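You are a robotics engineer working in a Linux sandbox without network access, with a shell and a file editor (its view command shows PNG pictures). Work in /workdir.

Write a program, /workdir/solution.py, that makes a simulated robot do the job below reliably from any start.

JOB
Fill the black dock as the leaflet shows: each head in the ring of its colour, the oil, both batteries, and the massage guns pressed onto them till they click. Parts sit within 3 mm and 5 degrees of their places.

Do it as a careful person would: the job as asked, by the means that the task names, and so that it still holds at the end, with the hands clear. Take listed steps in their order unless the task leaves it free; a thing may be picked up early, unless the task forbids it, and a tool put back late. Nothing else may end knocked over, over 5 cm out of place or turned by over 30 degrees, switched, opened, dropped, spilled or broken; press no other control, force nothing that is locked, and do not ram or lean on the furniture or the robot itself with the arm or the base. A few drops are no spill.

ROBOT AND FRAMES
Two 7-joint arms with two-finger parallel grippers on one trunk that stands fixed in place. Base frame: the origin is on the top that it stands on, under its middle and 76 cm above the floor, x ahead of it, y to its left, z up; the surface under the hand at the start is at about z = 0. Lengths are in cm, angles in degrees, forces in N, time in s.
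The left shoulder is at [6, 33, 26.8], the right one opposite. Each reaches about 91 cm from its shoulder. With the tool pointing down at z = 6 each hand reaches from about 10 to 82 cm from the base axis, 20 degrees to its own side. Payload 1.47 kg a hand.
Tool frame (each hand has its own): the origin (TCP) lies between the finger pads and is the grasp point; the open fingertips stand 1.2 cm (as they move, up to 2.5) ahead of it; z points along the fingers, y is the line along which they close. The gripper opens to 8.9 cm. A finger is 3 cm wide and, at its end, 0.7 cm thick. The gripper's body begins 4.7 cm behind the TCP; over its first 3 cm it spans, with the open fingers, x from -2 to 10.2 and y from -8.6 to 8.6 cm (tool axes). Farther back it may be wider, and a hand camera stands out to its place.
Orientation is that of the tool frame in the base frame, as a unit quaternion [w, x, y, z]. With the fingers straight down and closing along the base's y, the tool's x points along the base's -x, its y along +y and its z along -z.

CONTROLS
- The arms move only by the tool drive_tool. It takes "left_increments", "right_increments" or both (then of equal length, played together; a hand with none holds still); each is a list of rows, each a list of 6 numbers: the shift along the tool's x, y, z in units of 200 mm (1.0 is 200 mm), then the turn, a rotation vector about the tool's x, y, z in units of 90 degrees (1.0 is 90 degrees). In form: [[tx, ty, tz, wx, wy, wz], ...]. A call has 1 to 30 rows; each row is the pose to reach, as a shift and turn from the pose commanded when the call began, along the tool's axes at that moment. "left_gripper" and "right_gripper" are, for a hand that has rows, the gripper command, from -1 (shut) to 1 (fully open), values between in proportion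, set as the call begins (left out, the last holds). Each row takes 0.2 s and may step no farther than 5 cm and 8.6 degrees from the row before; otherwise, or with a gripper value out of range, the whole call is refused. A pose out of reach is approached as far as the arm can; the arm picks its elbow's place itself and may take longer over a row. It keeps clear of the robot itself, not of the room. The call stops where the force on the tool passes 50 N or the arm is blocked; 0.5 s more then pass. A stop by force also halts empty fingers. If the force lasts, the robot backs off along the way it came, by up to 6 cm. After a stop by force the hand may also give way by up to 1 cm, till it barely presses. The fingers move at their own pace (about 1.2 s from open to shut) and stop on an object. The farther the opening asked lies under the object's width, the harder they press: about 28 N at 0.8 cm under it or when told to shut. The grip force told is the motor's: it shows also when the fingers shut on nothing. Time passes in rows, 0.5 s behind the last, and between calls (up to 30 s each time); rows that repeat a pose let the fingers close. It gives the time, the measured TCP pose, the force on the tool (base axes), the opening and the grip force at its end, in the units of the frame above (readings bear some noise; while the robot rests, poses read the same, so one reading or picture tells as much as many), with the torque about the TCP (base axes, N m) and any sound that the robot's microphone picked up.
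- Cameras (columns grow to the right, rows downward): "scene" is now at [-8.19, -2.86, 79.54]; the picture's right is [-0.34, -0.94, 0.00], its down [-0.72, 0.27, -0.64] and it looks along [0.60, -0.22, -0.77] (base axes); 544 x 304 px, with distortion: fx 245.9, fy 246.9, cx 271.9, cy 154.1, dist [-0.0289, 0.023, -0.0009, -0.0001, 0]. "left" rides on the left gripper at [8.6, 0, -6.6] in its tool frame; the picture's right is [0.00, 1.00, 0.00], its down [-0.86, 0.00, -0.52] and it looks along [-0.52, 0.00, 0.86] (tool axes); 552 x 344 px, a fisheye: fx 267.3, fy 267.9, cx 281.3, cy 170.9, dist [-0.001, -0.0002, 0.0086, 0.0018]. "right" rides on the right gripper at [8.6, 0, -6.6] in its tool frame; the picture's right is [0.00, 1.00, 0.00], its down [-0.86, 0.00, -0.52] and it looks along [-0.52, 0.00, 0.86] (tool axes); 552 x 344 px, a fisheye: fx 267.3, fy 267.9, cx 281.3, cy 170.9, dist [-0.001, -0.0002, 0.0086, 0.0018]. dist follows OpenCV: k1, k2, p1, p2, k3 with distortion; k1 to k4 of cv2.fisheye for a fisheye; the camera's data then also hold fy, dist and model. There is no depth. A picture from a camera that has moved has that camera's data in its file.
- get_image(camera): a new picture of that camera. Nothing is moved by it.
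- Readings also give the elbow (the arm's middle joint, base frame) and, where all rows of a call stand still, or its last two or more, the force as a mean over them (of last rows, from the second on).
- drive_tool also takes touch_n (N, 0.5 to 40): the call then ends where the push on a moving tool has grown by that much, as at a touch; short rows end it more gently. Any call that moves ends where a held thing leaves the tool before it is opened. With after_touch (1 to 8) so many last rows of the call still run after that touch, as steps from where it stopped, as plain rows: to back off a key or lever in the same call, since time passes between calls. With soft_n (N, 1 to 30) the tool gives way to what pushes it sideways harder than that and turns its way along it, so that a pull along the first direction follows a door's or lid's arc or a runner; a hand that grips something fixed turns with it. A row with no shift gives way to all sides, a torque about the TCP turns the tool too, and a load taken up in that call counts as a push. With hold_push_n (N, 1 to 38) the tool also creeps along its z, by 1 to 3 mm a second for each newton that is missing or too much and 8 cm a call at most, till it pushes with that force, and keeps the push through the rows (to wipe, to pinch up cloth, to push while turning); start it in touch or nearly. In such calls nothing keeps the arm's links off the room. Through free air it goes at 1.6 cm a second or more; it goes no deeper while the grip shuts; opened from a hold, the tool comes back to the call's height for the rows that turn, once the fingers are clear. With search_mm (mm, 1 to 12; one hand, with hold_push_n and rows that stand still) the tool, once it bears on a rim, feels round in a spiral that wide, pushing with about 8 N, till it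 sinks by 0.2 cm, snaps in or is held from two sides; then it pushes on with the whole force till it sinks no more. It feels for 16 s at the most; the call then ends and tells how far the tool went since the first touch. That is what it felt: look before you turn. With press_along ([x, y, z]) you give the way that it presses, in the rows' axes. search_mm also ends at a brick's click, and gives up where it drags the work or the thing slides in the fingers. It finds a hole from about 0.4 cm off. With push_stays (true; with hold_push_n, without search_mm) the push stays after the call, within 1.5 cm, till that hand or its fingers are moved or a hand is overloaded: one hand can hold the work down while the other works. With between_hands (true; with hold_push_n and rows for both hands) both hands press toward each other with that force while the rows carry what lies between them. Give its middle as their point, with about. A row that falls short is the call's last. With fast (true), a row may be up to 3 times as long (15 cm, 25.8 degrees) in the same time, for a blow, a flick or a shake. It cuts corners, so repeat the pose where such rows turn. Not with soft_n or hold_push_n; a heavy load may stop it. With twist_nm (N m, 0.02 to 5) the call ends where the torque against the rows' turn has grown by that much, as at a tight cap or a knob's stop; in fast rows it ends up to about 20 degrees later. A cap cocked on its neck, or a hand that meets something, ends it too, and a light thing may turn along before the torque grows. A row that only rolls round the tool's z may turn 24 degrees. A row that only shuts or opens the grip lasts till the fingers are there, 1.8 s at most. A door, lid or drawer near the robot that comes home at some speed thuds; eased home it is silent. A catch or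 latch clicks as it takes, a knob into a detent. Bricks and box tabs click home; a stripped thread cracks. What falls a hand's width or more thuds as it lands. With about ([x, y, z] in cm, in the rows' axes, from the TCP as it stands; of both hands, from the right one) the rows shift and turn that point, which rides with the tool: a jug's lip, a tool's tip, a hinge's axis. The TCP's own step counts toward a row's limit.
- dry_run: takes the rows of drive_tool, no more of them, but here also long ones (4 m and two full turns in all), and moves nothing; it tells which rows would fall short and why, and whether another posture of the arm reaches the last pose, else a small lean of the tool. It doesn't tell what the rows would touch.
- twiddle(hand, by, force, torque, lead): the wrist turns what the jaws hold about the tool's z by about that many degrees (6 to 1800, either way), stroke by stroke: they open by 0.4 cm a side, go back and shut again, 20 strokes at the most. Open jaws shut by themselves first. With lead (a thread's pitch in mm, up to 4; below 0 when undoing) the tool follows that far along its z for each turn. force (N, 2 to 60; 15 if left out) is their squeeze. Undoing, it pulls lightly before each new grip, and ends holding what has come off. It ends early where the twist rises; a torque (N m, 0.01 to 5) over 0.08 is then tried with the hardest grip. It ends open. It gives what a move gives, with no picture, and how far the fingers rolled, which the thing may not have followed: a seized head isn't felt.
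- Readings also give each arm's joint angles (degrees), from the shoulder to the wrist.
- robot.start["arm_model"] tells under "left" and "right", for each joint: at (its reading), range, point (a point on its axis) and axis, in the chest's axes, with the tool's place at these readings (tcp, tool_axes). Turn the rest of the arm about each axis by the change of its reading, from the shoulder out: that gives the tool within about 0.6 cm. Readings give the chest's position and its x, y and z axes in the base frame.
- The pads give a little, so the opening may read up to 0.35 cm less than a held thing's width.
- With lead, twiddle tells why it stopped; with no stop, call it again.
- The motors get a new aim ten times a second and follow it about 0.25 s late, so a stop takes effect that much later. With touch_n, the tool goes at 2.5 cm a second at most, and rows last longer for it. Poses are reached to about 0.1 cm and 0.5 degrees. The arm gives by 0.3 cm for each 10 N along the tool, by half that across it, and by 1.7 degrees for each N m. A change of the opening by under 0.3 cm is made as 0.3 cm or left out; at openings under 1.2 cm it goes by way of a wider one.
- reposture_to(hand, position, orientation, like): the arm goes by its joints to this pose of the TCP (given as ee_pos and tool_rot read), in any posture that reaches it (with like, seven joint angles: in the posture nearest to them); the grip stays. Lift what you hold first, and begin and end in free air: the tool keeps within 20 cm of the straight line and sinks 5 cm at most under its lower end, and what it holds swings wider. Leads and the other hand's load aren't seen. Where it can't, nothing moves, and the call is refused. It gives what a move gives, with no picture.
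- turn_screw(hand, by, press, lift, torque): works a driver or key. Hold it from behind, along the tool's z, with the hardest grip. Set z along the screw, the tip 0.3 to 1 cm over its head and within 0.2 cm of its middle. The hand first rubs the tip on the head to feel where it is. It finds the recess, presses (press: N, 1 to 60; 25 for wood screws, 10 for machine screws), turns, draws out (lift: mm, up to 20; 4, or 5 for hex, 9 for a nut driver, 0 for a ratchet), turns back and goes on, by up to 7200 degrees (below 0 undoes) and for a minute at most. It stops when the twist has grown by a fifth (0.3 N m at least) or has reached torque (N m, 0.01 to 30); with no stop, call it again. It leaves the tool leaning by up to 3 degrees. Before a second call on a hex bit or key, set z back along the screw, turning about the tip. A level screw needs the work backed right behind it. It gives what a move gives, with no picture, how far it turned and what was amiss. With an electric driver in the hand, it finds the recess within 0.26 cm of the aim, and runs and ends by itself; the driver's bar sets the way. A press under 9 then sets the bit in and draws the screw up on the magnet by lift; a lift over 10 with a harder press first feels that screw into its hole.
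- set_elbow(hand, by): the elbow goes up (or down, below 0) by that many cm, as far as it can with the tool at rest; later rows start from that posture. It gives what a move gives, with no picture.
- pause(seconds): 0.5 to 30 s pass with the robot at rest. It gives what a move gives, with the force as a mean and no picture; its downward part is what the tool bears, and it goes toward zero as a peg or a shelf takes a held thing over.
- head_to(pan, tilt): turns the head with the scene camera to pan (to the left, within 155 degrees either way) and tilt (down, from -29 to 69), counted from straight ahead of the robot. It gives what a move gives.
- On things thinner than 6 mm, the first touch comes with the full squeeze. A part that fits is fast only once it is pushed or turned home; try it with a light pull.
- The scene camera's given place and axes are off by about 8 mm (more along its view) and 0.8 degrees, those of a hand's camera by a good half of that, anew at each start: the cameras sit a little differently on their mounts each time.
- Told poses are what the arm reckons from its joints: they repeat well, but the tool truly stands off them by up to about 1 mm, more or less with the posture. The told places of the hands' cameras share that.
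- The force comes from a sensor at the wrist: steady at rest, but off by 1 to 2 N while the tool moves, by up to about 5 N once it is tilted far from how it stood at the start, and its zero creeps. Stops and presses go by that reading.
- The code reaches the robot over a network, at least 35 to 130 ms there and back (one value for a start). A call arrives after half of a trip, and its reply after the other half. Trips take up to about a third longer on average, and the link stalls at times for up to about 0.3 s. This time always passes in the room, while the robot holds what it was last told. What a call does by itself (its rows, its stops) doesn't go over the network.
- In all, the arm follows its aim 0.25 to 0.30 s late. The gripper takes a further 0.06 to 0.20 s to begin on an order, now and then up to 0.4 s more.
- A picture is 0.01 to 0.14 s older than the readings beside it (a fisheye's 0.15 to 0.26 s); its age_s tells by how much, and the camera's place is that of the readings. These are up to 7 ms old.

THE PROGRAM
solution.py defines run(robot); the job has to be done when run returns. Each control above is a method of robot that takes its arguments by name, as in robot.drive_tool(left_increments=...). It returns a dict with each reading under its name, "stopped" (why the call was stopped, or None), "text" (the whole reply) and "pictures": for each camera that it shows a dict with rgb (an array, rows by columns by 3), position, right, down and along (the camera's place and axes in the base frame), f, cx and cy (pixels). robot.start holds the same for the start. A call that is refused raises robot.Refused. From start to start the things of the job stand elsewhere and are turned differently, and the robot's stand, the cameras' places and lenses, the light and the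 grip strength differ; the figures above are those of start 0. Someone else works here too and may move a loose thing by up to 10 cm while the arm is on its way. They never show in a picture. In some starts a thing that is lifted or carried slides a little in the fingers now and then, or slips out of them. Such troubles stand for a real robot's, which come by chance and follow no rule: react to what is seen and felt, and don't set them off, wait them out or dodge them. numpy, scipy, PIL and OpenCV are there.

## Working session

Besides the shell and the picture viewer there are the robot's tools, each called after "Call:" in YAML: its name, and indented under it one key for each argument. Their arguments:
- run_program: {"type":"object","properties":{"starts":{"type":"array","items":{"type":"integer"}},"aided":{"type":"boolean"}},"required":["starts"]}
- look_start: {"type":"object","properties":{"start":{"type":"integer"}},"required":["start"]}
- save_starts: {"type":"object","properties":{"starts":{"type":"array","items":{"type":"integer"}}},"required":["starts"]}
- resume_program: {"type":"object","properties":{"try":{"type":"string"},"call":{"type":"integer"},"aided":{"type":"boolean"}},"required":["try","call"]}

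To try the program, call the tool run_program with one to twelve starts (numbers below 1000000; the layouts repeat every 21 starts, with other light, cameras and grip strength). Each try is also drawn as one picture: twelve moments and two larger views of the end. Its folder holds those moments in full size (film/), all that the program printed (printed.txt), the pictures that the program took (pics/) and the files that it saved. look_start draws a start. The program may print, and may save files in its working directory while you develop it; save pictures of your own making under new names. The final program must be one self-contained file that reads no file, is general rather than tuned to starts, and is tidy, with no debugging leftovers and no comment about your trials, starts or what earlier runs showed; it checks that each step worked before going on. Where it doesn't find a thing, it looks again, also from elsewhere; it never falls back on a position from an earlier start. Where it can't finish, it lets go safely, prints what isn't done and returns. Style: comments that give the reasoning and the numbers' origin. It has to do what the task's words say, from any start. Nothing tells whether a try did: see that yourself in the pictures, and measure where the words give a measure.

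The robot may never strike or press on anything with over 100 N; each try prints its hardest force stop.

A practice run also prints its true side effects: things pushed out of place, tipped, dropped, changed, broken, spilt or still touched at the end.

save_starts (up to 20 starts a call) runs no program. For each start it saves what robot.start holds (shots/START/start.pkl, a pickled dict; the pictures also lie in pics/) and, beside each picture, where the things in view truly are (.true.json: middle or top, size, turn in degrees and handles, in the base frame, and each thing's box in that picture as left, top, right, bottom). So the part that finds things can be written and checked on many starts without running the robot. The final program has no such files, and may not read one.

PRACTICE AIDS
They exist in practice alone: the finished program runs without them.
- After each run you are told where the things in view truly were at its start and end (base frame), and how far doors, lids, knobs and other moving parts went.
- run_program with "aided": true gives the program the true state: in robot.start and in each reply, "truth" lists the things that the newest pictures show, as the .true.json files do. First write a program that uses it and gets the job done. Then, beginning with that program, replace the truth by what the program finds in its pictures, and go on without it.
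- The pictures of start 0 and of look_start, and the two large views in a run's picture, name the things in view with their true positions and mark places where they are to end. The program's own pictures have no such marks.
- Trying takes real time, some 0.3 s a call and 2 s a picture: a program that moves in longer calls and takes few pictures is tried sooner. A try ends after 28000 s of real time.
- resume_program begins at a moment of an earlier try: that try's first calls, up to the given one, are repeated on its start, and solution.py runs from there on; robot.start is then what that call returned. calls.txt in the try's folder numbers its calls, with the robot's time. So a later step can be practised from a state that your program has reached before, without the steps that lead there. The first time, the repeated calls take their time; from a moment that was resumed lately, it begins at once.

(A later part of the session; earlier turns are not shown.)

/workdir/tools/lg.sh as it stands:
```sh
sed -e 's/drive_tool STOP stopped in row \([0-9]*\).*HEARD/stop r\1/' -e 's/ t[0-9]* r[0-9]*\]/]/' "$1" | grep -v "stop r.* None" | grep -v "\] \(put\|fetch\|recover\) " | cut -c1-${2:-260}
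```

Call:
run_program:
  starts: [63,64,67,68,70,71]
  aided: true

```text
start 63: the program ran to its end; ended at 1468 s after 700 calls; force stops 0; side effects: none; picture: runs/022_start63/film.png
truly, at the start (base frame, cm): massage gun dock middle [51.3, -27.1, 1.4], turned 10.0 degrees; ball massage head middle [62.0, -4.9, 3.9], turned 94.0 degrees; flat massage head middle [60.8, 11.1, 3.0], turned 94.0 degrees; bullet massage head middle [63.5, -47.4, 3.8], turned 87.0 degrees; fork massage head middle [58.8, 2.9, 3.6], turned 142.0 degrees; wedge massage head middle [62.8, -63.4, 3.6], turned 87.0 degrees; cushion massage head middle [61.7, -52.3, 3.5], turned 107.0 degrees; massage oil bottle middle [54.9, -44.4, 5.4], turned 87.0 degrees; gun battery middle [54.0, -65.4, 4.1], turned 87.0 degrees; gun battery middle [52.0, 12.9, 4.1], turned 94.0 degrees; massage gun middle [54.4, -54.9, 6.0], turned 177.0 degrees; massage gun middle [52.7, 2.4, 6.0], turned 4.0 degrees; left massage gun parts tray middle [58.4, -55.2, 1.0], turned 87.0 degrees; right massage gun parts tray middle [56.7, 2.8, 1.0], turned 94.0 degrees; massage gun dock leaflet middle [24.0, -11.8, 13.3], turned 96.0 degrees; table box left latch middle [31.3, 32.7, 11.9], turned to 148.0 degrees (shut 0.0, open 150.0)
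truly, at the end (base frame, cm): massage gun dock middle [51.6, -27.0, 1.4], turned 9.0 degrees; ball massage head middle [45.3, -35.2, 4.3], turned 38.0 degrees; flat massage head middle [52.7, -34.1, 3.4], turned 10.0 degrees; bullet massage head middle [60.1, -33.0, 4.2], turned 61.0 degrees; fork massage head middle [44.4, -29.5, 4.0], turned 9.0 degrees; wedge massage head middle [51.8, -28.4, 4.0], turned 9.0 degrees; cushion massage head middle [59.2, -27.2, 3.9], turned 77.0 degrees; massage oil bottle middle [47.8, -48.1, 5.0], turned 127.0 degrees; gun battery middle [53.9, -65.6, 4.1], turned 87.0 degrees; gun battery middle [52.0, 12.8, 4.1], turned 94.0 degrees; massage gun middle [54.4, -55.1, 6.0], turned 177.0 degrees; massage gun middle [41.7, -7.8, 5.6], turned -60.0 degrees; table box left latch middle [31.3, 32.7, 11.9], turned to 148.0 degrees (shut 0.0, open 150.0); storage box middle [31.0, 50.0, 8.0], turned 91.0 degrees; green t-shirt middle [53.7, 48.0, 3.0], its own corners (two of the hem, then the upper outer ends) [[61.4, 45.9, 0.2], [54.8, 50.9, 0.5], [54.9, 56.6, 0.1], [59.2, 39.1, 0.1]], the middle of its top edge [43.8, 50.5, 0.9], 18% lying open; left massage gun parts tray middle [58.4, -55.4, 1.0], turned 87.0 degrees
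truly, parts that move: table box left latch turns from 0 (shut) to 150 (open) degrees: 148 at the start, 148 to 148 on the way, 148 at the end
Looking again: no way to put down the oil
Looking again: no way to put down the oil
Looking again: no way to put down the oil
Not done: oil, battery, battery, gun, gun
[c700 t1468 r1780] end

start 64: the program ran to its end; ended at 782 s after 345 calls; force stops 0; side effects: none; picture: runs/022_start64/film.png
truly, at the start (base frame, cm): massage gun dock middle [53.4, -21.0, 1.4], turned 81.0 degrees; ball massage head middle [64.7, 2.2, 3.9], turned 95.0 degrees; flat massage head middle [63.2, 18.1, 3.0], turned 95.0 degrees; bullet massage head middle [66.3, -43.0, 3.8], turned 92.0 degrees; fork massage head middle [64.0, 10.2, 3.6], turned 95.0 degrees; wedge massage head middle [66.9, -59.0, 3.6], turned 92.0 degrees; cushion massage head middle [66.3, -53.6, 3.5], turned 92.0 degrees; massage oil bottle middle [57.5, -40.7, 5.4], turned 92.0 degrees; gun battery middle [58.3, -61.7, 4.1], turned 92.0 degrees; gun battery middle [54.4, 19.7, 4.1], turned 95.0 degrees; massage gun middle [57.9, -51.2, 6.0], turned -178.0 degrees; massage gun middle [53.1, 3.7, 6.0], turned -100.0 degrees; right massage gun parts tray middle [59.3, 9.7, 1.0], turned 95.0 degrees; massage gun dock leaflet middle [26.5, -14.6, 13.3], turned 96.0 degrees; left massage gun parts tray middle [61.9, -51.1, 1.0], turned 92.0 degrees; table box left latch middle [36.3, 37.7, 11.9], turned to 148.0 degrees (shut 0.0, open 150.0)
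truly, at the end (base frame, cm): massage gun dock middle [53.4, -21.0, 1.4], turned 81.0 degrees; ball massage head middle [59.3, -29.5, 4.3], turned 75.0 degrees; flat massage head middle [60.5, -22.2, 3.4], turned 17.0 degrees; bullet massage head middle [61.7, -14.8, 4.2], turned 129.0 degrees; fork massage head middle [53.6, -28.5, 4.0], turned 79.0 degrees; wedge massage head middle [54.8, -21.2, 4.0], turned 80.0 degrees; cushion massage head middle [56.0, -13.8, 3.9], turned 157.0 degrees; massage oil bottle middle [47.5, -20.0, 5.8], turned 152.0 degrees; gun battery middle [48.7, -12.6, 4.5], turned -99.0 degrees; gun battery middle [46.3, -27.5, 4.5], turned 81.0 degrees; massage gun middle [46.8, -27.5, 11.9], turned 81.0 degrees; massage gun middle [49.1, -12.7, 11.9], turned 80.0 degrees; table box left latch middle [36.3, 37.7, 11.9], turned to 148.0 degrees (shut 0.0, open 150.0); storage box middle [36.0, 55.0, 8.0], turned 91.0 degrees; green t-shirt middle [58.7, 53.0, 3.0], its own corners (two of the hem, then the upper outer ends) [[66.4, 50.9, 0.2], [59.8, 55.9, 0.5], [59.9, 61.6, 0.1], [64.2, 44.1, 0.1]], the middle of its top edge [48.8, 55.5, 0.9], 18% lying open; left massage gun parts tray middle [61.9, -51.1, 1.0], turned 92.0 degrees
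truly, parts that move: table box left latch turns from 0 (shut) to 150 (open) degrees: 148 at the start, 148 to 148 on the way, 148 at the end
The dock is filled and both guns have clicked.
[c345 t782 r811] end

start 67: the program ran to its end; ended at 1122 s after 477 calls; force stops 0; side effects: none; picture: runs/022_start67/film.png
truly, at the start (base frame, cm): massage gun dock middle [55.4, -18.3, 1.4], turned -1.0 degrees; ball massage head middle [66.7, -0.3, 3.9], turned 90.0 degrees; flat massage head middle [66.7, 15.7, 3.0], turned 90.0 degrees; bullet massage head middle [66.2, -39.4, 3.8], turned 92.0 degrees; fork massage head middle [63.9, 9.4, 3.6], turned 112.0 degrees; wedge massage head middle [66.8, -55.4, 3.6], turned 92.0 degrees; cushion massage head middle [65.9, -50.0, 3.5], turned -166.0 degrees; massage oil bottle middle [57.4, -37.1, 5.4], turned 92.0 degrees; gun battery middle [58.2, -58.1, 4.1], turned 92.0 degrees; gun battery middle [58.0, 18.1, 4.1], turned 90.0 degrees; massage gun middle [57.8, -47.6, 6.0], turned -178.0 degrees; massage gun middle [58.0, 7.6, 6.0], turned 0.0 degrees; right massage gun parts tray middle [62.0, 7.7, 1.0], turned 90.0 degrees; massage gun dock leaflet middle [24.0, -12.0, 13.3], turned 93.0 degrees; table box left latch middle [36.3, 37.7, 11.9], turned to 148.0 degrees (shut 0.0, open 150.0); tee shirt middle [16.4, -51.0, 2.2], its own corners (two of the hem, then the upper outer ends) [[-9.1, -39.6, 0.3], [-9.0, -55.9, 0.9], [25.4, -60.5, 3.5], [26.5, -40.3, 4.6]], the middle of its top edge [38.5, -51.4, 0.8], 34% lying open
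truly, at the end (base frame, cm): massage gun dock middle [55.4, -18.3, 1.4], turned -1.0 degrees; ball massage head middle [47.7, -25.4, 4.3], turned 119.0 degrees; flat massage head middle [55.3, -25.5, 3.4], turned 4.0 degrees; bullet massage head middle [62.8, -25.6, 4.2], turned 103.0 degrees; fork massage head middle [47.8, -19.6, 4.0], turned 180.0 degrees; wedge massage head middle [55.3, -19.8, 4.0], turned 179.0 degrees; cushion massage head middle [62.8, -19.8, 3.9], turned -90.0 degrees; massage oil bottle middle [55.4, -12.2, 5.8], turned 129.0 degrees; gun battery middle [62.9, -12.5, 4.5], turned 179.0 degrees; gun battery middle [47.9, -12.3, 4.5], turned -1.0 degrees; massage gun middle [47.9, -12.8, 11.9], turned 0.0 degrees; massage gun middle [62.9, -13.0, 11.9], turned -1.0 degrees; table box left latch middle [36.3, 37.7, 11.9], turned to 148.0 degrees (shut 0.0, open 150.0); storage box middle [36.0, 55.0, 8.0], turned 91.0 degrees; green t-shirt middle [58.7, 53.0, 3.0], its own corners (two of the hem, then the upper outer ends) [[66.4, 50.9, 0.2], [59.8, 55.9, 0.5], [59.9, 61.6, 0.1], [64.2, 44.1, 0.1]], the middle of its top edge [48.8, 55.5, 0.9], 18% lying open; left massage gun parts tray middle [61.8, -47.6, 1.0], turned 92.0 degrees
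truly, parts that move: table box left latch turns from 0 (shut) to 150 (open) degrees: 148 at the start, 148 to 148 on the way, 148 at the end; table box right latch turns from 0 (shut) to 150 (open) degrees: 148 at the start, 148 to 148 on the way, 148 at the end
Looking again: the fingers missed the cushion
Looking again: no way to take the wedge
The dock is filled and both guns have clicked.
[c477 t1122 r1252] end

start 68: the program ran to its end; ended at 1166 s after 486 calls; force stops 0; side effects: none; picture: runs/022_start68/film.png
truly, at the start (base frame, cm): massage gun dock middle [59.1, -26.5, 1.4], turned 85.0 degrees; ball massage head middle [68.1, -4.4, 3.9], turned 93.0 degrees; flat massage head middle [67.2, 11.6, 3.0], turned 93.0 degrees; bullet massage head middle [65.0, -47.2, 3.8], turned 98.0 degrees; fork massage head middle [65.9, 1.8, 3.6], turned -100.0 degrees; wedge massage head middle [67.1, -63.0, 3.6], turned 98.0 degrees; cushion massage head middle [66.0, -55.1, 3.5], turned 98.0 degrees; massage oil bottle middle [56.0, -45.7, 5.4], turned 98.0 degrees; gun battery middle [58.8, -66.6, 4.1], turned 98.0 degrees; gun battery middle [58.3, 13.5, 4.1], turned 93.0 degrees; massage gun middle [57.4, -56.1, 6.0], turned -172.0 degrees; massage gun middle [57.2, -0.9, 6.0], turned 85.0 degrees; massage gun dock leaflet middle [31.3, -15.3, 13.3], turned 77.0 degrees; right massage gun parts tray middle [62.9, 3.3, 1.0], turned 93.0 degrees; left massage gun parts tray middle [61.4, -55.7, 1.0], turned 98.0 degrees; table box left latch middle [36.3, 32.7, 11.9], turned to 148.0 degrees (shut 0.0, open 150.0)
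truly, at the end (base frame, cm): massage gun dock middle [59.1, -26.5, 1.4], turned 85.0 degrees; ball massage head middle [65.7, -34.7, 4.3], turned 69.0 degrees; flat massage head middle [66.3, -27.1, 3.4], turned 71.0 degrees; bullet massage head middle [67.0, -19.7, 4.2], turned 124.0 degrees; fork massage head middle [59.8, -34.1, 4.0], turned -96.0 degrees; wedge massage head middle [60.6, -26.7, 4.0], turned 86.0 degrees; cushion massage head middle [61.3, -19.2, 3.9], turned 135.0 degrees; massage oil bottle middle [53.2, -25.9, 5.8], turned 137.0 degrees; gun battery middle [53.8, -18.6, 4.5], turned -95.0 degrees; gun battery middle [52.5, -33.5, 4.5], turned 85.0 degrees; massage gun middle [53.0, -33.6, 11.9], turned 85.0 degrees; massage gun middle [54.3, -18.6, 11.9], turned 86.0 degrees; table box left latch middle [36.3, 32.7, 11.9], turned to 148.0 degrees (shut 0.0, open 150.0); storage box middle [36.0, 50.0, 8.0], turned 91.0 degrees; green t-shirt middle [58.7, 48.0, 3.0], its own corners (two of the hem, then the upper outer ends) [[66.4, 45.9, 0.2], [59.8, 50.9, 0.5], [59.9, 56.6, 0.1], [64.2, 39.1, 0.1]], the middle of its top edge [48.8, 50.5, 0.9], 18% lying open; table box right latch middle [35.7, 67.3, 11.9], turned to 148.0 degrees (shut 0.0, open 150.0)
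truly, parts that move: table box left latch turns from 0 (shut) to 150 (open) degrees: 148 at the start, 148 to 148 on the way, 148 at the end; table box right latch turns from 0 (shut) to 150 (open) degrees: 148 at the start, 148 to 148 on the way, 148 at the end
Looking again: the battery did not go into its place
The dock is filled and both guns have clicked.
[c486 t1166 r1311] end

start 70: the program ran to its end; ended at 895 s after 385 calls; force stops 0; side effects: none; picture: runs/022_start70/film.png
truly, at the start (base frame, cm): massage gun dock middle [56.1, -19.4, 1.4], turned 90.0 degrees; ball massage head middle [66.7, -0.3, 3.9], turned 90.0 degrees; flat massage head middle [66.7, 15.7, 3.0], turned 90.0 degrees; bullet massage head middle [65.9, -42.0, 3.8], turned 98.0 degrees; fork massage head middle [67.1, 10.0, 3.6], turned 9.0 degrees; wedge massage head middle [68.0, -57.9, 3.6], turned 98.0 degrees; cushion massage head middle [67.0, -50.0, 3.5], turned 98.0 degrees; massage oil bottle middle [57.0, -40.6, 5.4], turned 98.0 degrees; gun battery middle [59.7, -61.4, 4.1], turned 98.0 degrees; gun battery middle [58.0, 18.1, 4.1], turned 90.0 degrees; massage gun middle [58.4, -51.0, 6.0], turned -172.0 degrees; massage gun middle [58.0, 7.6, 6.0], turned 0.0 degrees; massage gun dock leaflet middle [28.4, -13.9, 13.3], turned 73.0 degrees; right massage gun parts tray middle [62.0, 7.7, 1.0], turned 90.0 degrees; left massage gun parts tray middle [62.3, -50.6, 1.0], turned 98.0 degrees; table box left latch middle [36.3, 37.7, 11.9], turned to 148.0 degrees (shut 0.0, open 150.0)
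truly, at the end (base frame, cm): massage gun dock middle [56.1, -19.4, 1.4], turned 90.0 degrees; ball massage head middle [63.3, -26.9, 4.3], turned 63.0 degrees; flat massage head middle [63.3, -19.4, 3.4], turned 15.0 degrees; bullet massage head middle [63.3, -11.8, 4.2], turned 120.0 degrees; fork massage head middle [57.5, -26.9, 4.0], turned 91.0 degrees; wedge massage head middle [57.5, -19.4, 4.0], turned 89.0 degrees; cushion massage head middle [57.5, -11.9, 3.9], turned 121.0 degrees; massage oil bottle middle [50.2, -19.3, 5.8], turned 152.0 degrees; gun battery middle [50.1, -11.9, 4.5], turned -90.0 degrees; gun battery middle [50.1, -26.8, 4.5], turned 90.0 degrees; massage gun middle [50.6, -26.8, 11.9], turned 90.0 degrees; massage gun middle [50.6, -11.9, 11.9], turned 90.0 degrees; table box left latch middle [36.3, 37.7, 11.9], turned to 148.0 degrees (shut 0.0, open 150.0); storage box middle [36.0, 55.0, 8.0], turned 91.0 degrees; green t-shirt middle [58.7, 53.0, 3.0], its own corners (two of the hem, then the upper outer ends) [[66.4, 50.9, 0.2], [59.8, 55.9, 0.5], [59.9, 61.6, 0.1], [64.2, 44.1, 0.1]], the middle of its top edge [48.8, 55.5, 0.9], 18% lying open; left massage gun parts tray middle [62.3, -50.6, 1.0], turned 98.0 degrees
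truly, parts that move: table box left latch turns from 0 (shut) to 150 (open) degrees: 148 at the start, 148 to 148 on the way, 148 at the end
The dock is filled and both guns have clicked.
[c385 t895 r935] end

start 71: the program ran to its end; ended at 837 s after 366 calls; force stops 0; side effects: none; picture: runs/022_start71/film.png
truly, at the start (base frame, cm): massage gun dock middle [55.3, -21.8, 1.4], turned 12.0 degrees; ball massage head middle [67.1, -1.1, 3.9], turned 94.0 degrees; flat massage head middle [65.8, 14.9, 3.0], turned 94.0 degrees; bullet massage head middle [66.5, -43.8, 3.8], turned 93.0 degrees; fork massage head middle [66.4, 6.9, 3.6], turned 94.0 degrees; wedge massage head middle [67.4, -59.8, 3.6], turned 93.0 degrees; cushion massage head middle [66.0, -49.4, 3.5], turned 117.0 degrees; massage oil bottle middle [57.7, -41.7, 5.4], turned 93.0 degrees; gun battery middle [58.8, -62.7, 4.1], turned 93.0 degrees; gun battery middle [57.0, 16.6, 4.1], turned 94.0 degrees; massage gun middle [58.2, -52.2, 6.0], turned -177.0 degrees; massage gun middle [57.8, 6.1, 6.0], turned 4.0 degrees; sports vest middle [18.0, -80.7, 3.7], its own corners (two of the hem, then the upper outer ends) [[38.6, -84.7, 0.2], [-4.3, -78.4, 0.9], [8.7, -81.5, 4.1], [31.2, -84.8, 4.0]], the middle of its top edge [20.4, -82.1, 7.2], 30% lying open; shorts middle [16.1, -70.9, 1.0], its own corners (two of the hem, then the upper outer ends) [[42.3, -80.6, 0.2], [37.3, -57.5, 0.2], [-9.2, -63.8, 1.4], [-3.7, -83.6, 0.2]], the middle of its top edge [-7.2, -72.0, 0.6], 49% lying open; tee shirt middle [16.4, -51.0, 2.2], its own corners (two of the hem, then the upper outer ends) [[-9.1, -39.6, 0.3], [-9.0, -55.9, 0.9], [25.4, -60.5, 3.5], [26.5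, -40.3, 4.6]], the middle of its top edge [38.5, -51.4, 0.8], 34% lying open; massage gun dock leaflet middle [23.8, -9.4, 13.3], turned 90.0 degrees
truly, at the end (base frame, cm): massage gun dock middle [55.3, -21.8, 1.4], turned 12.0 degrees; ball massage head middle [49.4, -30.3, 4.3], turned 67.0 degrees; flat massage head middle [56.8, -28.9, 3.4], turned 106.0 degrees; bullet massage head middle [64.2, -27.3, 4.2], turned 64.0 degrees; fork massage head middle [48.3, -24.6, 4.0], turned 12.0 degrees; wedge massage head middle [55.6, -23.1, 4.0], turned 10.0 degrees; cushion massage head middle [63.0, -21.6, 3.9], turned 88.0 degrees; massage oil bottle middle [54.1, -15.8, 5.8], turned 161.0 degrees; gun battery middle [61.4, -14.5, 4.5], turned -168.0 degrees; gun battery middle [46.8, -17.5, 4.5], turned 12.0 degrees; massage gun middle [46.9, -18.0, 11.9], turned 12.0 degrees; massage gun middle [61.5, -15.0, 11.9], turned 12.0 degrees; table box left latch middle [36.3, 37.7, 11.9], turned to 148.0 degrees (shut 0.0, open 150.0); storage box middle [36.0, 55.0, 8.0], turned 91.0 degrees; green t-shirt middle [58.7, 53.0, 3.0], its own corners (two of the hem, then the upper outer ends) [[66.4, 50.9, 0.2], [59.8, 55.9, 0.5], [59.9, 61.6, 0.1], [64.2, 44.1, 0.1]], the middle of its top edge [48.8, 55.5, 0.9], 18% lying open; left massage gun parts tray middle [62.2, -52.1, 1.0], turned 93.0 degrees
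truly, parts that move: table box left latch turns from 0 (shut) to 150 (open) degrees: 148 at the start, 148 to 148 on the way, 148 at the end
The dock is filled and both guns have clicked.
[c366 t837 r889] end
```

```bash
cd /workdir; sh tools/lg.sh runs/022_start63/log.txt 250 | sed -n 1,170p
```

```text
[c4] calibrate r 
[c4] get_bearings r 
[c7]  search [1] [ 56 -25   0] not:  hunches []
      found dock 0.84 [ 51.45 -27.25   1.42] yaw 9 tilt 0 err[ 0.15 -0.15  0.02] y-1 t0/0 
[c10]  search [2] [ 32 -12   5] not:  hunches []
      found leaflet 0.82 [ 25.31 -12.2   13.25] yaw 96 tilt 0 err[ 1.31 -0.4  -0.05] y-0 t0/0 
[c11]    elbow [-1. 12. 28. 86. -1. 92. 27.] [-1. 12. 28. 86. -1. 92. 27.]
[c20]  mount [-0.01 -0.11 -0.79] [-0.15 -0.24  0.19] ['0.83', '0.90', '0.85', '0.84', '0.91', '0.85'] err[ 0.19 -0.07  0.02] y-1 t0/0
[c20] survey r 
[c30]  search [6, 7, 8] [ 60 -50   3] not: battery 0.35 gun 0.23 ball 0.68 flat 0.10 fork 0.60 tray 0.23 hunches []
      found oil 0.73 [ 55.07 -44.44   5.37] yaw -4 tilt 0 err[ 0.17 -0.04 -0.03] y0 t0/0 
      found battery 0.42 [ 53.94 -65.45   4.01] yaw 88 tilt 0 err[-0.06 -0.05 -0.09] y1 t0/0 
      found gun 0.80 [ 54.49 -55.03   5.95] yaw 177 tilt 0 err[ 0.09 -0.13 -0.05] y-0 t0/0 
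      found bullet 0.76 [ 63.66 -47.5    3.81] yaw -10 tilt 0 err[ 0.16 -0.1   0.01] y-0 t0/0 
      found wedge 0.61 [ 62.78 -63.56   3.58] yaw 88 tilt 0 err[-0.02 -0.16 -0.02] y1 t0/0 
      found cushion 0.77 [ 61.78 -52.31   3.45] yaw -5 tilt 0 err[ 0.08 -0.01 -0.05] y-0 t0/0 
      found tray 0.88 [ 58.5  -55.24   0.95] yaw 87 tilt 0 err[ 0.1  -0.04 -0.05] y-0 t0/0 
[c30]  check [6, 7, 8] oil 0.77/3 d0.02 a1.0 err[ 0.19 -0.06 -0.03] y-0 t0/0 | battery 0.66/3 d0.00 a0.1 err[-0.05 -0.05 -0.09] y1 t0/0 | gun 0.78/3 d0.01 a0.0 err[ 0.08 -0.13 -0.05] y-0 t0/0 | bullet 0.90/3 d0.00 a0.1 err[ 0.16 -0.1   0.01] y-0 t0/0
[c39]  search [9, 10, 11] [60  4  3] not:  hunches []
      found battery 0.64 [52.09 13.04  4.01] yaw 94 tilt 0 err[ 0.09  0.14 -0.09] y-0 t0/0 
      found gun 0.71 [52.71  2.48  5.95] yaw 4 tilt 0 err[ 0.01  0.08 -0.05] y-0 t0/0 
      found ball 0.87 [61.96 -4.9   3.84] yaw -11 tilt 0 err[-0.04 -0.   -0.06] y-0 t0/0 
      found flat 0.80 [60.94 11.18  2.98] yaw 0 tilt 0 err[ 0.14  0.08 -0.02] y0 t0/0 
      found fork 0.78 [58.88  2.87  3.65] yaw -37 tilt 0 err[ 0.08 -0.03  0.05] y1 t0/0 
      found tray 0.85 [56.86  2.87  0.95] yaw 94 tilt 0 err[ 0.16  0.07 -0.05] y-0 t0/0 
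[c39]  check [9, 10, 11] battery 0.63/3 d0.02 a0.2 err[ 0.11  0.14 -0.09] y-0 t0/0 | gun 0.66/3 d0.02 a0.3 err[ 0.03  0.08 -0.05] y-0 t0/0 | ball 0.94/3 d0.01 a0.8 err[-0.03  0.01 -0.06] y-0 t0/0 | flat 0.82/3 d0.01 a0.1 err[ 0.13  0.07 -0.02] y0 t0/
[c39] take r cushion [ 61.8 -52.3   5.7] y-140 l0 c1.17 q[ 24.  44.  24.  61. -12.  77. -71.]
[c42]  check [12] oil 0.76/1 d0.18 a0.9  | gun 0.87/1 d0.17 a0.4  | bullet 0.97/1 d0.14 a0.2  | wedge 0.87/1 d0.19 a1.6  | cushion 0.81/1 d0.13 a1.2 err[ 0.2  -0.05 -0.05] y-0 t0/0 | tray 0.78/1 d0.20 a0.9 
[c44]  feel left 0.02 F [ 0.  -0.2  0.4] off [0.02 0.05 0.02]
[c48]  hold 13 cushion ['0.66', '0.66', '0.68', '0.52', '0.69'] d [-0.02  0.16  0.07] rot [ 0. -0.  0.] w3.45 err[ 0.24 -0.02 -0.09] y-0 t0/1
[c48] SPOIL dock by [ 5.7 -1.8  0. ] turn 8
[c51]  hold 14 cushion ['0.74', '0.74', '0.74', '0.55', '0.59'] d [-0.01  0.03 -0.01] rot [ 0. -0.  0.] w3.45 err[ 0.1  -0.16 -0.11] y0 t0/2
[c51]  check [14] LOST dock 0.03/1 d0.30 a0.1 err[ 5.67 -1.99  0.02] y-9 t0/0 | oil 0.81/1 d0.37 a0.6  | bullet 0.91/1 d0.31 a0.3 
[c51] survey r 
[c54]  hold 15 cushion ['0.63', '0.63', '0.34', '0.44', '0.53'] d [ 0.01 -0.02  0.04] rot [ 0. -0. -0.] w3.45 err[-0.09 -0.06 -0.15] y0 t4/4
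[c57]  hold 16 cushion ['0.75', '0.75', '0.59', '0.43', '0.77'] d [-0.03 -0.01 -0.07] rot [ 0. -0.  0.] w3.45 err[ 0.04 -0.02 -0.13] y0 t23/23
[c60]  hold 17 cushion ['0.71', '0.71', '0.31', '0.60', '0.29'] d [-0.02  0.02  0.03] rot [ 0. -0.  0.] w3.45 err[ 0.19 -0.02 -0.16] y-0 t4/4
[c60]  search [15, 16, 17] [ 57. -29.   3.] not:  hunches []
      found dock 0.75 [ 51.52 -27.11   1.42] yaw 9 tilt 0 err[ 0.22 -0.01  0.02] y-1 t0/0 
[c60]  check [15, 16, 17] oil 0.77/2 d0.08 a2.5 err[ 0.05 -0.05 -0.03] y0 t0/0 | dock 0.78/3 d0.01 a0.0 err[ 0.23 -0.    0.02] y-1 t0/0
[c63]  hold 18 cushion ['0.74', '0.74', '0.55', '0.61', '0.76'] d [ 0.02 -0.01  0.06] rot [ 0.  0. -0.] w3.45 err[-0.   -0.08 -0.2 ] y0 t0/1
[c63]  check [18] oil 0.81/1 d0.10 a1.7  | dock 0.90/1 d0.08 a0.2 err[ 0.18 -0.06  0.02] y-1 t0/0
[c63] lower r cushion [ 59.1 -27.2   6.3] y-171 l0 c0.87 q[ 20.  22. -14. 112.   7.  48.  -8.]
[c65]  feel left 0.70 F [-1.   0.1  0.3] off [-0.   -0.01  0.7 ]
[c69]  check [19] oil 0.87/1 d0.02 a0.5  | dock 0.88/1 d0.02 a0.0 err[ 0.1  -0.07  0.02] y-1 t0/0 | cushion 0.91/1 d0.10 a0.1 err[ 0.19 -0.14 -0.03] y-0 t0/0
[c69] take r wedge [ 62.9 -63.6   6. ] y177 l0 c1.60 q[ 20.  19. -14. 110.   5.  52.  -6.]
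[c72]  check [20] battery 0.75/1 d0.14 a1.2  | bullet 0.87/1 d0.37 a0.7  | wedge 0.78/1 d0.06 a0.3 err[ 0.13 -0.25 -0.02] y0 t0/0 | tray 0.62/1 d0.18 a0.9 
[c74]  feel left -0.03 F [-0.2 -0.2  0.5] off [-0.03 -0.03 -0.03]
[c78]  hold 21 wedge ['0.67', '0.67', '0.80', '0.68', '0.25'] d [ 0.07  0.09 -0.11] rot [2.2 0.  0.2] w4.17 err[ 0.16 -0.17  0.07] y-0 t2/3
[c81]  hold 22 wedge ['0.79', '0.79', '0.82', '0.79', '0.45'] d [-0.   -0.02  0.  ] rot [ 0. -0. -0.] w4.17 err[-0.12 -0.11  0.06] y-1 t0/0
[c81]  check [22] dock 0.88/1 d0.22 a0.2 err[-0.12 -0.06  0.02] y-1 t0/0 | cushion 0.82/1 d0.23 a0.8 
[c81] lower r wedge [ 51.6 -28.5   6.3] y99 l2 c0.87 q[ 26.  11. -21. 126.   5.  46.  83.]
[c83]  feel left 0.88 F [-0.3  0.1  0.8] off [-0.02 -0.05  0.88]
[c87]  check [23] dock 0.87/1 d0.04 a0.1 err[-0.09 -0.06  0.02] y-1 t0/0 | cushion 0.88/1 d0.05 a0.2  | wedge 0.91/1 d0.05 a0.0 err[-0.07 -0.08 -0.02] y0 t0/0
[c88]    elbow [ 30.   8. -25. 125.   4.  50.  84.] [ 30.   8. -25. 125.   4.  50.  84.]
[c88] take r gun [52.7  3.   9.3] y-86 l15 c0.79 q[ 30.   8. -25. 125.   4.  50.  84.]
[c92]  check [24] gun 0.87/1 d0.20 a0.1 err[ 0.19  0.2  -0.05] y-0 t0/0 | ball 0.94/1 d0.18 a0.3  | flat 1.00/1 d0.20 a0.6  | fork 0.89/1 d0.14 a2.2  | tray 0.91/1 d0.30 a0.3 
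[c94]  feel left 0.02 F [ 0.2 -0.2  0. ] off [ 0.02 -0.06  0.04]
[c98]  hold 25 gun ['0.92', '0.92', '0.95', '0.92', '0.95'] d [0.06 0.22 0.  ] rot [0. 0. 0.] w4.95 err[ 0.21  0.24 -0.01] y0 t1/1
[c101]  hold 26 gun ['0.95', '0.95', '0.51', '0.95', '0.93'] d [ 0.01  0.04 -0.04] rot [0. 0. 0.] w4.95 err[ 0.26 -0.16 -0.03] y0 t0/0
[c101]  check [26] 
[c101] lower r gun [42.3 -7.5  8.9] y-150 l15 c1.60 SPOT q[ 36.  13.  -2. 115.   2.  67.   3.]
[c103]  feel left 0.85 F [-0.1  0.  -2.6] off [-0.01 -0.    0.85]
[c107]  check [27] gun 0.96/1 d0.15 a0.9 err[ 0.29 -0.05 -0.05] y-1 t0/0
[c107] take r fork [59.   2.9  6.6] y-129 l0 c1.60 q[ 35.  14.  -1. 109.   2.  72.   3.]
[c110]  check [28] battery 0.75/1 d0.17 a0.1  | ball 0.92/1 d0.06 a0.1  | flat 1.00/1 d0.10 a0.4  | fork 0.89/1 d0.10 a0.3 err[0.22 0.03 0.05] y-1 t0/0 | tray 0.90/1 d0.16 a0.2 
[c112]  feel left -0.02 F [-0.4 -0.2  0.5] off [-0.03 -0.03 -0.02]
[c116]  hold 29 fork ['0.87', '0.87', '0.85', '0.84', '0.83'] d [-0.02  0.2   0.05] rot [ 0. -0.  0.] w4.32 err[ 0.17 -0.02 -0.03] y-0 t0/1
[c119]  hold 30 fork ['0.85', '0.85', '0.84', '0.83', '0.81'] d [ 0.02 -0.03  0.03] rot [ 0.  0. -0.] w4.32 err[-0.15  0.07 -0.11] y0 t0/1
[c119]  check [30] dock 0.72/1 d0.00 a0.1 err[-0.09 -0.06  0.02] y-1 t0/0 | cushion 0.79/1 d0.09 a0.3  | wedge 0.86/1 d0.12 a0.4 
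[c119] lower r fork [ 44.3 -29.7   7. ] y99 l0 c0.86 q[ 26.  -6. -21. 145.  -4.  41.  89.]
[c121]  feel left 0.70 F [-0.6 -0.1  0.5] off [-0.03  0.03  0.7 ]
[c125]  check [31] dock 0.85/1 d0.05 a0.1 err[-0.04 -0.08  0.02] y-1 t0/0 | cushion 0.83/1 d0.08 a0.3  | wedge 0.84/1 d0.11 a0.6  | fork 0.94/1 d0.07 a0.3 err[-0.14 -0.07 -0.01] y-1 t0/0
[c125] SPOIL bullet by [ 5.1 -2.6 -0.4] turn 20
[c125] take r bullet [ 68.9 -50.3   5.2] y165 l0 c1.41 q[ 25.  -9. -20. 142.  -4.  47.  89.]
[c128]  check [32] oil 0.68/1 d0.25 a1.0  | LOST bullet 0.00/1 d0.04 a0.0 err[ 5.45 -2.98 -0.39] y-0 t0/0 | tray 0.61/1 d0.60 a0.3 
[c128] survey r 
[c132]    elbow [ -2.  23. -27.  94.  25.  49.  22.] [ -2.  23. -27.  94.  25.  49.  22.]
[c138]  search [33, 34, 35] [ 69. -50.   3.] not:  hunches []
      found bullet 0.75 [ 63.58 -47.46   3.81] yaw -8 tilt 0 err[ 0.08 -0.06  0.01] y0 t0/0 
[c138]  check [33, 34, 35] oil 0.76/1 d0.09 a1.5 err[ 0.16  0.01 -0.03] y-0 t0/0 | gun 0.81/2 d0.20 a0.0 err[ 0.05 -0.12 -0.05] y-0 t0/0 | tray 0.77/3 d0.63 a0.3 err[ 0.12  0.08 -0.05] y0 t0/0 | bullet 0.72/3 d0.05 a0.2 err[ 0.12 -0.06  0.01] y-0 t0/
[c138] take r bullet [ 63.6 -47.5   5.6] y172 l0 c1.26 q[  6.  22. -15.  96.  -3.  45. -35.]
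[c141]  check [36] oil 0.72/1 d0.13 a0.3  | gun 0.91/1 d0.06 a0.5  | tray 0.73/1 d0.47 a0.6  | bullet 0.86/1 d0.16 a0.3 err[ 0.12 -0.23  0.01] y0 t0/0
[c143]  feel left -0.02 F [-0.3  0.4  0.1] off [-0.04 -0.05 -0.02]
[c147]  hold 37 bullet ['0.90', '0.90', '0.91', '0.90', '0.45'] d [-0.01  0.21  0.  ] rot [ 0. -0. -0.] w2.37 err[ 0.06 -0.16 -0.01] y0 t0/1
[c150]  hold 38 bullet ['0.83', '0.83', '0.83', '0.83', '0.46'] d [ 0.01  0.02 -0.01] rot [ 0.  0. -0.] w2.37 err[-0.08 -0.11 -0.04] y0 t0/0
[c150]  check [38] oil 0.81/1 d0.32 a1.7  | dock 0.81/1 d0.05 a0.1 err[ 0.   -0.09  0.02] y-1 t0/0
[c150] lower r bullet [ 60.1 -32.9   6. ] y144 l0 c0.65 q[ 20.  24. -21. 110.  11.  48.  28.]
[c152]  feel left 2.42 F [-0.3 -0.1  0. ] off [-0.01 -0.03  2.42]
[c153]    SEARCH time: 397.1 left_ee_pos: [44.98, 39.99, 35.99] left_tool_rot: [0.001, 1.0, 0.0, 0.0] left_wrist_force: [0.3, 0.1, -0.4] left_mean force: [0.31, 0.11, -0.42] left_wrist_torque: [-0.03, 0.04, 0.0] left_width: 8.88 left_finger_force: 0.
[c157]  check [39] oil 0.81/1 d0.05 a0.9  | dock 0.81/1 d0.28 a0.7 err[ 0.06 -0.08  0.02] y-1 t0/0 | wedge 0.87/1 d0.25 a1.0  | bullet 0.97/1 d0.16 a0.5 err[-0.03 -0.19  0.07] y-0 t0/0
[c157] SPOIL flat by [-6.8  7.  -0.4] turn 11
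[c157] take r flat [54.2 17.8  5.6] y-116 l15 c1.57 q[ 19.  21. -21. 109.   9.  52.  29.]
[c160]  check [40] battery 0.87/1 d0.20 a0.0  | LOST flat 0.00/1 d0.70 a0.4 err[-6.32  7.66 -0.42] y-0 t0/0 | tray 0.86/1 d0.39 a0.1 
[c160] survey r 
[c169]  search [41, 42, 43] [54. 18.  3.] not:  hunches []
      found flat 0.93 [60.85 11.01  2.98] yaw 3 tilt 0 err[ 0.05 -0.09 -0.02] y-0 t0/0 
[c169]  check [41, 42, 43] battery 0.67/3 d0.09 a0.2 err[-0.03  0.1  -0.09] y-0 t0/0 | tray 0.76/3 d0.25 a0.1 err[-0.13 -0.23 -0.05] y-0 t0/0 | flat 0.91/3 d0.02 a0.1 err[ 0.06 -0.07 -0.02] y0 t0/0
[c169] take r flat [60.6 10.9  6. ] y-147 l15 c1.60 q[ 48.  32.   9.  79. -16.  52. -28.]
[c172]  check [44] ball 0.95/1 d0.14 a0.7  | tray 0.89/1 d0.17 a0.1  | flat 1.00/1 d0.06 a0.1 err[ 0.11 -0.05 -0.02] y0 t0/0
[c174]  feel left 0.05 F [0.  0.4 0.3] off [-0.01 -0.03  0.04]
[c178]  hold 45 flat ['0.80', '0.80', '0.72', '0.81', '0.75'] d [ 0.    0.2  -0.04] rot [-0.  0. -0.] w3.81 err[ 0.12 -0.11  0.01] y0 t0/3
[c181]  hold 46 flat ['0.82', '0.82', '0.79', '0.81', '0.79'] d [ 0.01 -0.    0.04] rot [ 0.  0. -0.] w3.81 err[-0.17 -0.04 -0.08] y0 t0/2
[c181]  check [46] oil 0.76/1 d0.16 a2.3  | cushion 0.82/1 d0.16 a0.1  | bullet 0.92/1 d0.17 a0.1 
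[c181] lower r flat [ 52.6 -33.7   6.4] y129 l15 c0.86 q[ 30.   7. -28. 135. -18.  31.  69.]
[c183]  feel left 2.62 F [-0.7 -0.2  0.2] off [-0.01  0.01  2.62]
[c184]    SEARCH time: 471.3 left_ee_pos: [44.98, 39.99, 35.99] left_tool_rot: [0.001, 1.0, 0.0, 0.0] left_wrist_force: [0.2, 0.2, -0.5] left_mean force: [0.28, 0.18, -0.42] left_wrist_torque: [-0.03, 0.04, 0.0] left_width: 8.88 left_finger_force: 0.
[c188]  check [47] oil 0.70/1 d0.05 a2.9  | dock 0.95/1 d0.06 a0.0 err[0.01 0.06 0.02] y-0 t0/0 | cushion 0.88/1 d0.08 a0.1  | wedge 0.87/1 d0.04 a0.4  | fork 0.88/1 d0.04 a0.7  | bullet 0.92/1 d0.05 a0.1  | flat 1.00/1 d0.13 a0.2 err[-0.02  0.02  0.
[c189]    elbow [ 37.   0. -32. 136. -21.  37.  73.] [ 37.   0. -32. 136. -21.  37.  73.]
[c189] take r ball [62.  -4.9  5.7] y-160 l0 c1.60 q[ 37.   0. -32. 136. -21.  37.  73.]
[c192]  check [48] ball 1.00/1 d0.18 a0.6 err[ 0.14 -0.08 -0.06] y-0 t0/0 | tray 0.74/1 d0.19 a0.1 
[c194]  feel left 0.04 F [-0.1  0.6  0.3] off [ 0.01 -0.01  0.04]
[c198]  hold 49 ball ['0.72', '0.73', '0.92', '0.70', '0.92'] d [ 0.01  0.13 -0.05] rot [3.2 0.2 0.1] w3.99 err[ 0.09 -0.13  0.01] y0 t3/3
[c201]  hold 50 ball ['0.92', '0.92', '0.96', '0.92', '0.54'] d [0.01 0.01 0.01] rot [0. 0. 0.] w3.99 err[-0.07 -0.12 -0.01] y-0 t0/0
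[c201]  check [50] dock 0.74/1 d0.20 a0.1 err[ 0.02 -0.13  0.02] y-1 t0/0 | cushion 0.71/1 d0.17 a0.1  | wedge 0.83/1 d0.22 a0.2  | bullet 1.00/1 d0.24 a0.0  | flat 0.93/1 d0.27 a0.5 
[c201] lower r ball [ 45.4 -35.2   6. ] y144 l3 c0.69 q[ 24.  -1. -26. 141.  -5.  42.  38.]
[c203]  feel left 0.81 F [-0.1  0.2  0.1] off [-0.02 -0.01  0.81]
[c207]  check [51] dock 0.84/1 d0.05 a0.1 err[ 0.06 -0.15  0.02] y-1 t0/0 | cushion 0.82/1 d0.05 a0.3  | wedge 0.96/1 d0.08 a0.1  | fork 0.85/1 d0.09 a0.3  | bullet 1.00/1 d0.05 a0.1  | flat 0.85/1 d0.13 a0.6  | ball 0.98/1 d0.09 a0.3 err[ 0.05 -0.16
[c207] take r oil [ 54.8 -44.6   6.5] y135 l0 c1.23 q[ 23.  -5. -25. 139.  -6.  48.  39.]
[c210]  check [52] oil 0.67/1 d0.23 a1.7 err[ 0.01 -0.16 -0.03] y0 t0/0 | gun 0.97/1 d0.30 a0.3  | cushion 0.77/1 d0.10 a0.3  | bullet 0.97/1 d0.02 a0.1  | ball 1.00/1 d0.14 a0.2 
[c212]  feel left -0.03 F [-0.3  0.5  0. ] off [ 0.04 -0.   -0.03]
[c216]  hold 53 oil ['0.54', '0.54', '0.59', '0.59', '0.58'] d [-0.05  0.21 -0.08] rot [ 0. -0.  0.] w3.21 err[ 0.02 -0.18 -0.01] y-0 t0/0
[c217]    elbow [ 13.  17. -28. 119.  11.  46.  22.] [ 13.  17. -28. 119.  11.  46.  22.]
Looking again: no way to put down the oil
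[c220]    elbow [ 14.  13. -28. 117.   8.  52.  24.] [ 14.  13. -28. 117.   8.  52.  24.]
Looking again: no way to put down the oil
[c222] go_home r 
[c223]    elbow [ 14.  10. -29. 114.   5.  58.  25.] [ 14.  10. -29. 114.   6.  58.  25.]
Looking again: no way to put down the oil
[c227] go_home r 
Looking again: no way to put down the oil
[c231] go_home r 
Looking again: no way to put down the oil
[c235] go_home r 
Looking again: no way to put down the oil
[c239] go_home r 
Looking again: no way to put down the oil
[c243] go_home r 
Looking again: no way to put down the oil
[c247] go_home r 
Looking again: no way to put down the oil
[c251] go_home r 
Looking again: no way to put down the oil
[c255] go_home r 
Looking again: no way to put down the oil
[c259] go_home r 
Looking again: no way to put down the oil
[c263] go_home r 
Looking again: no way to put down the oil
[c267] go_home r 
Looking again: no way to put down the oil
[c271] go_home r 
Looking again: no way to put down the oil
[c275] go_home r 
Looking again: no way to put down the oil
[c279] go_home r 
Looking again: no way to put down the oil
[c283] go_home r 
Looking again: no way to put down the oil
[c287] go_home r 
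Looking again: no way to put down the oil
[c291] go_home r 
Looking again: no way to put down the oil
[c295] go_home r 
Looking again: no way to put down the oil
[c299] go_home r 
Looking again: no way to put down the oil
[c303] go_home r 
Looking again: no way to put down the oil
[c307] go_home r 
```

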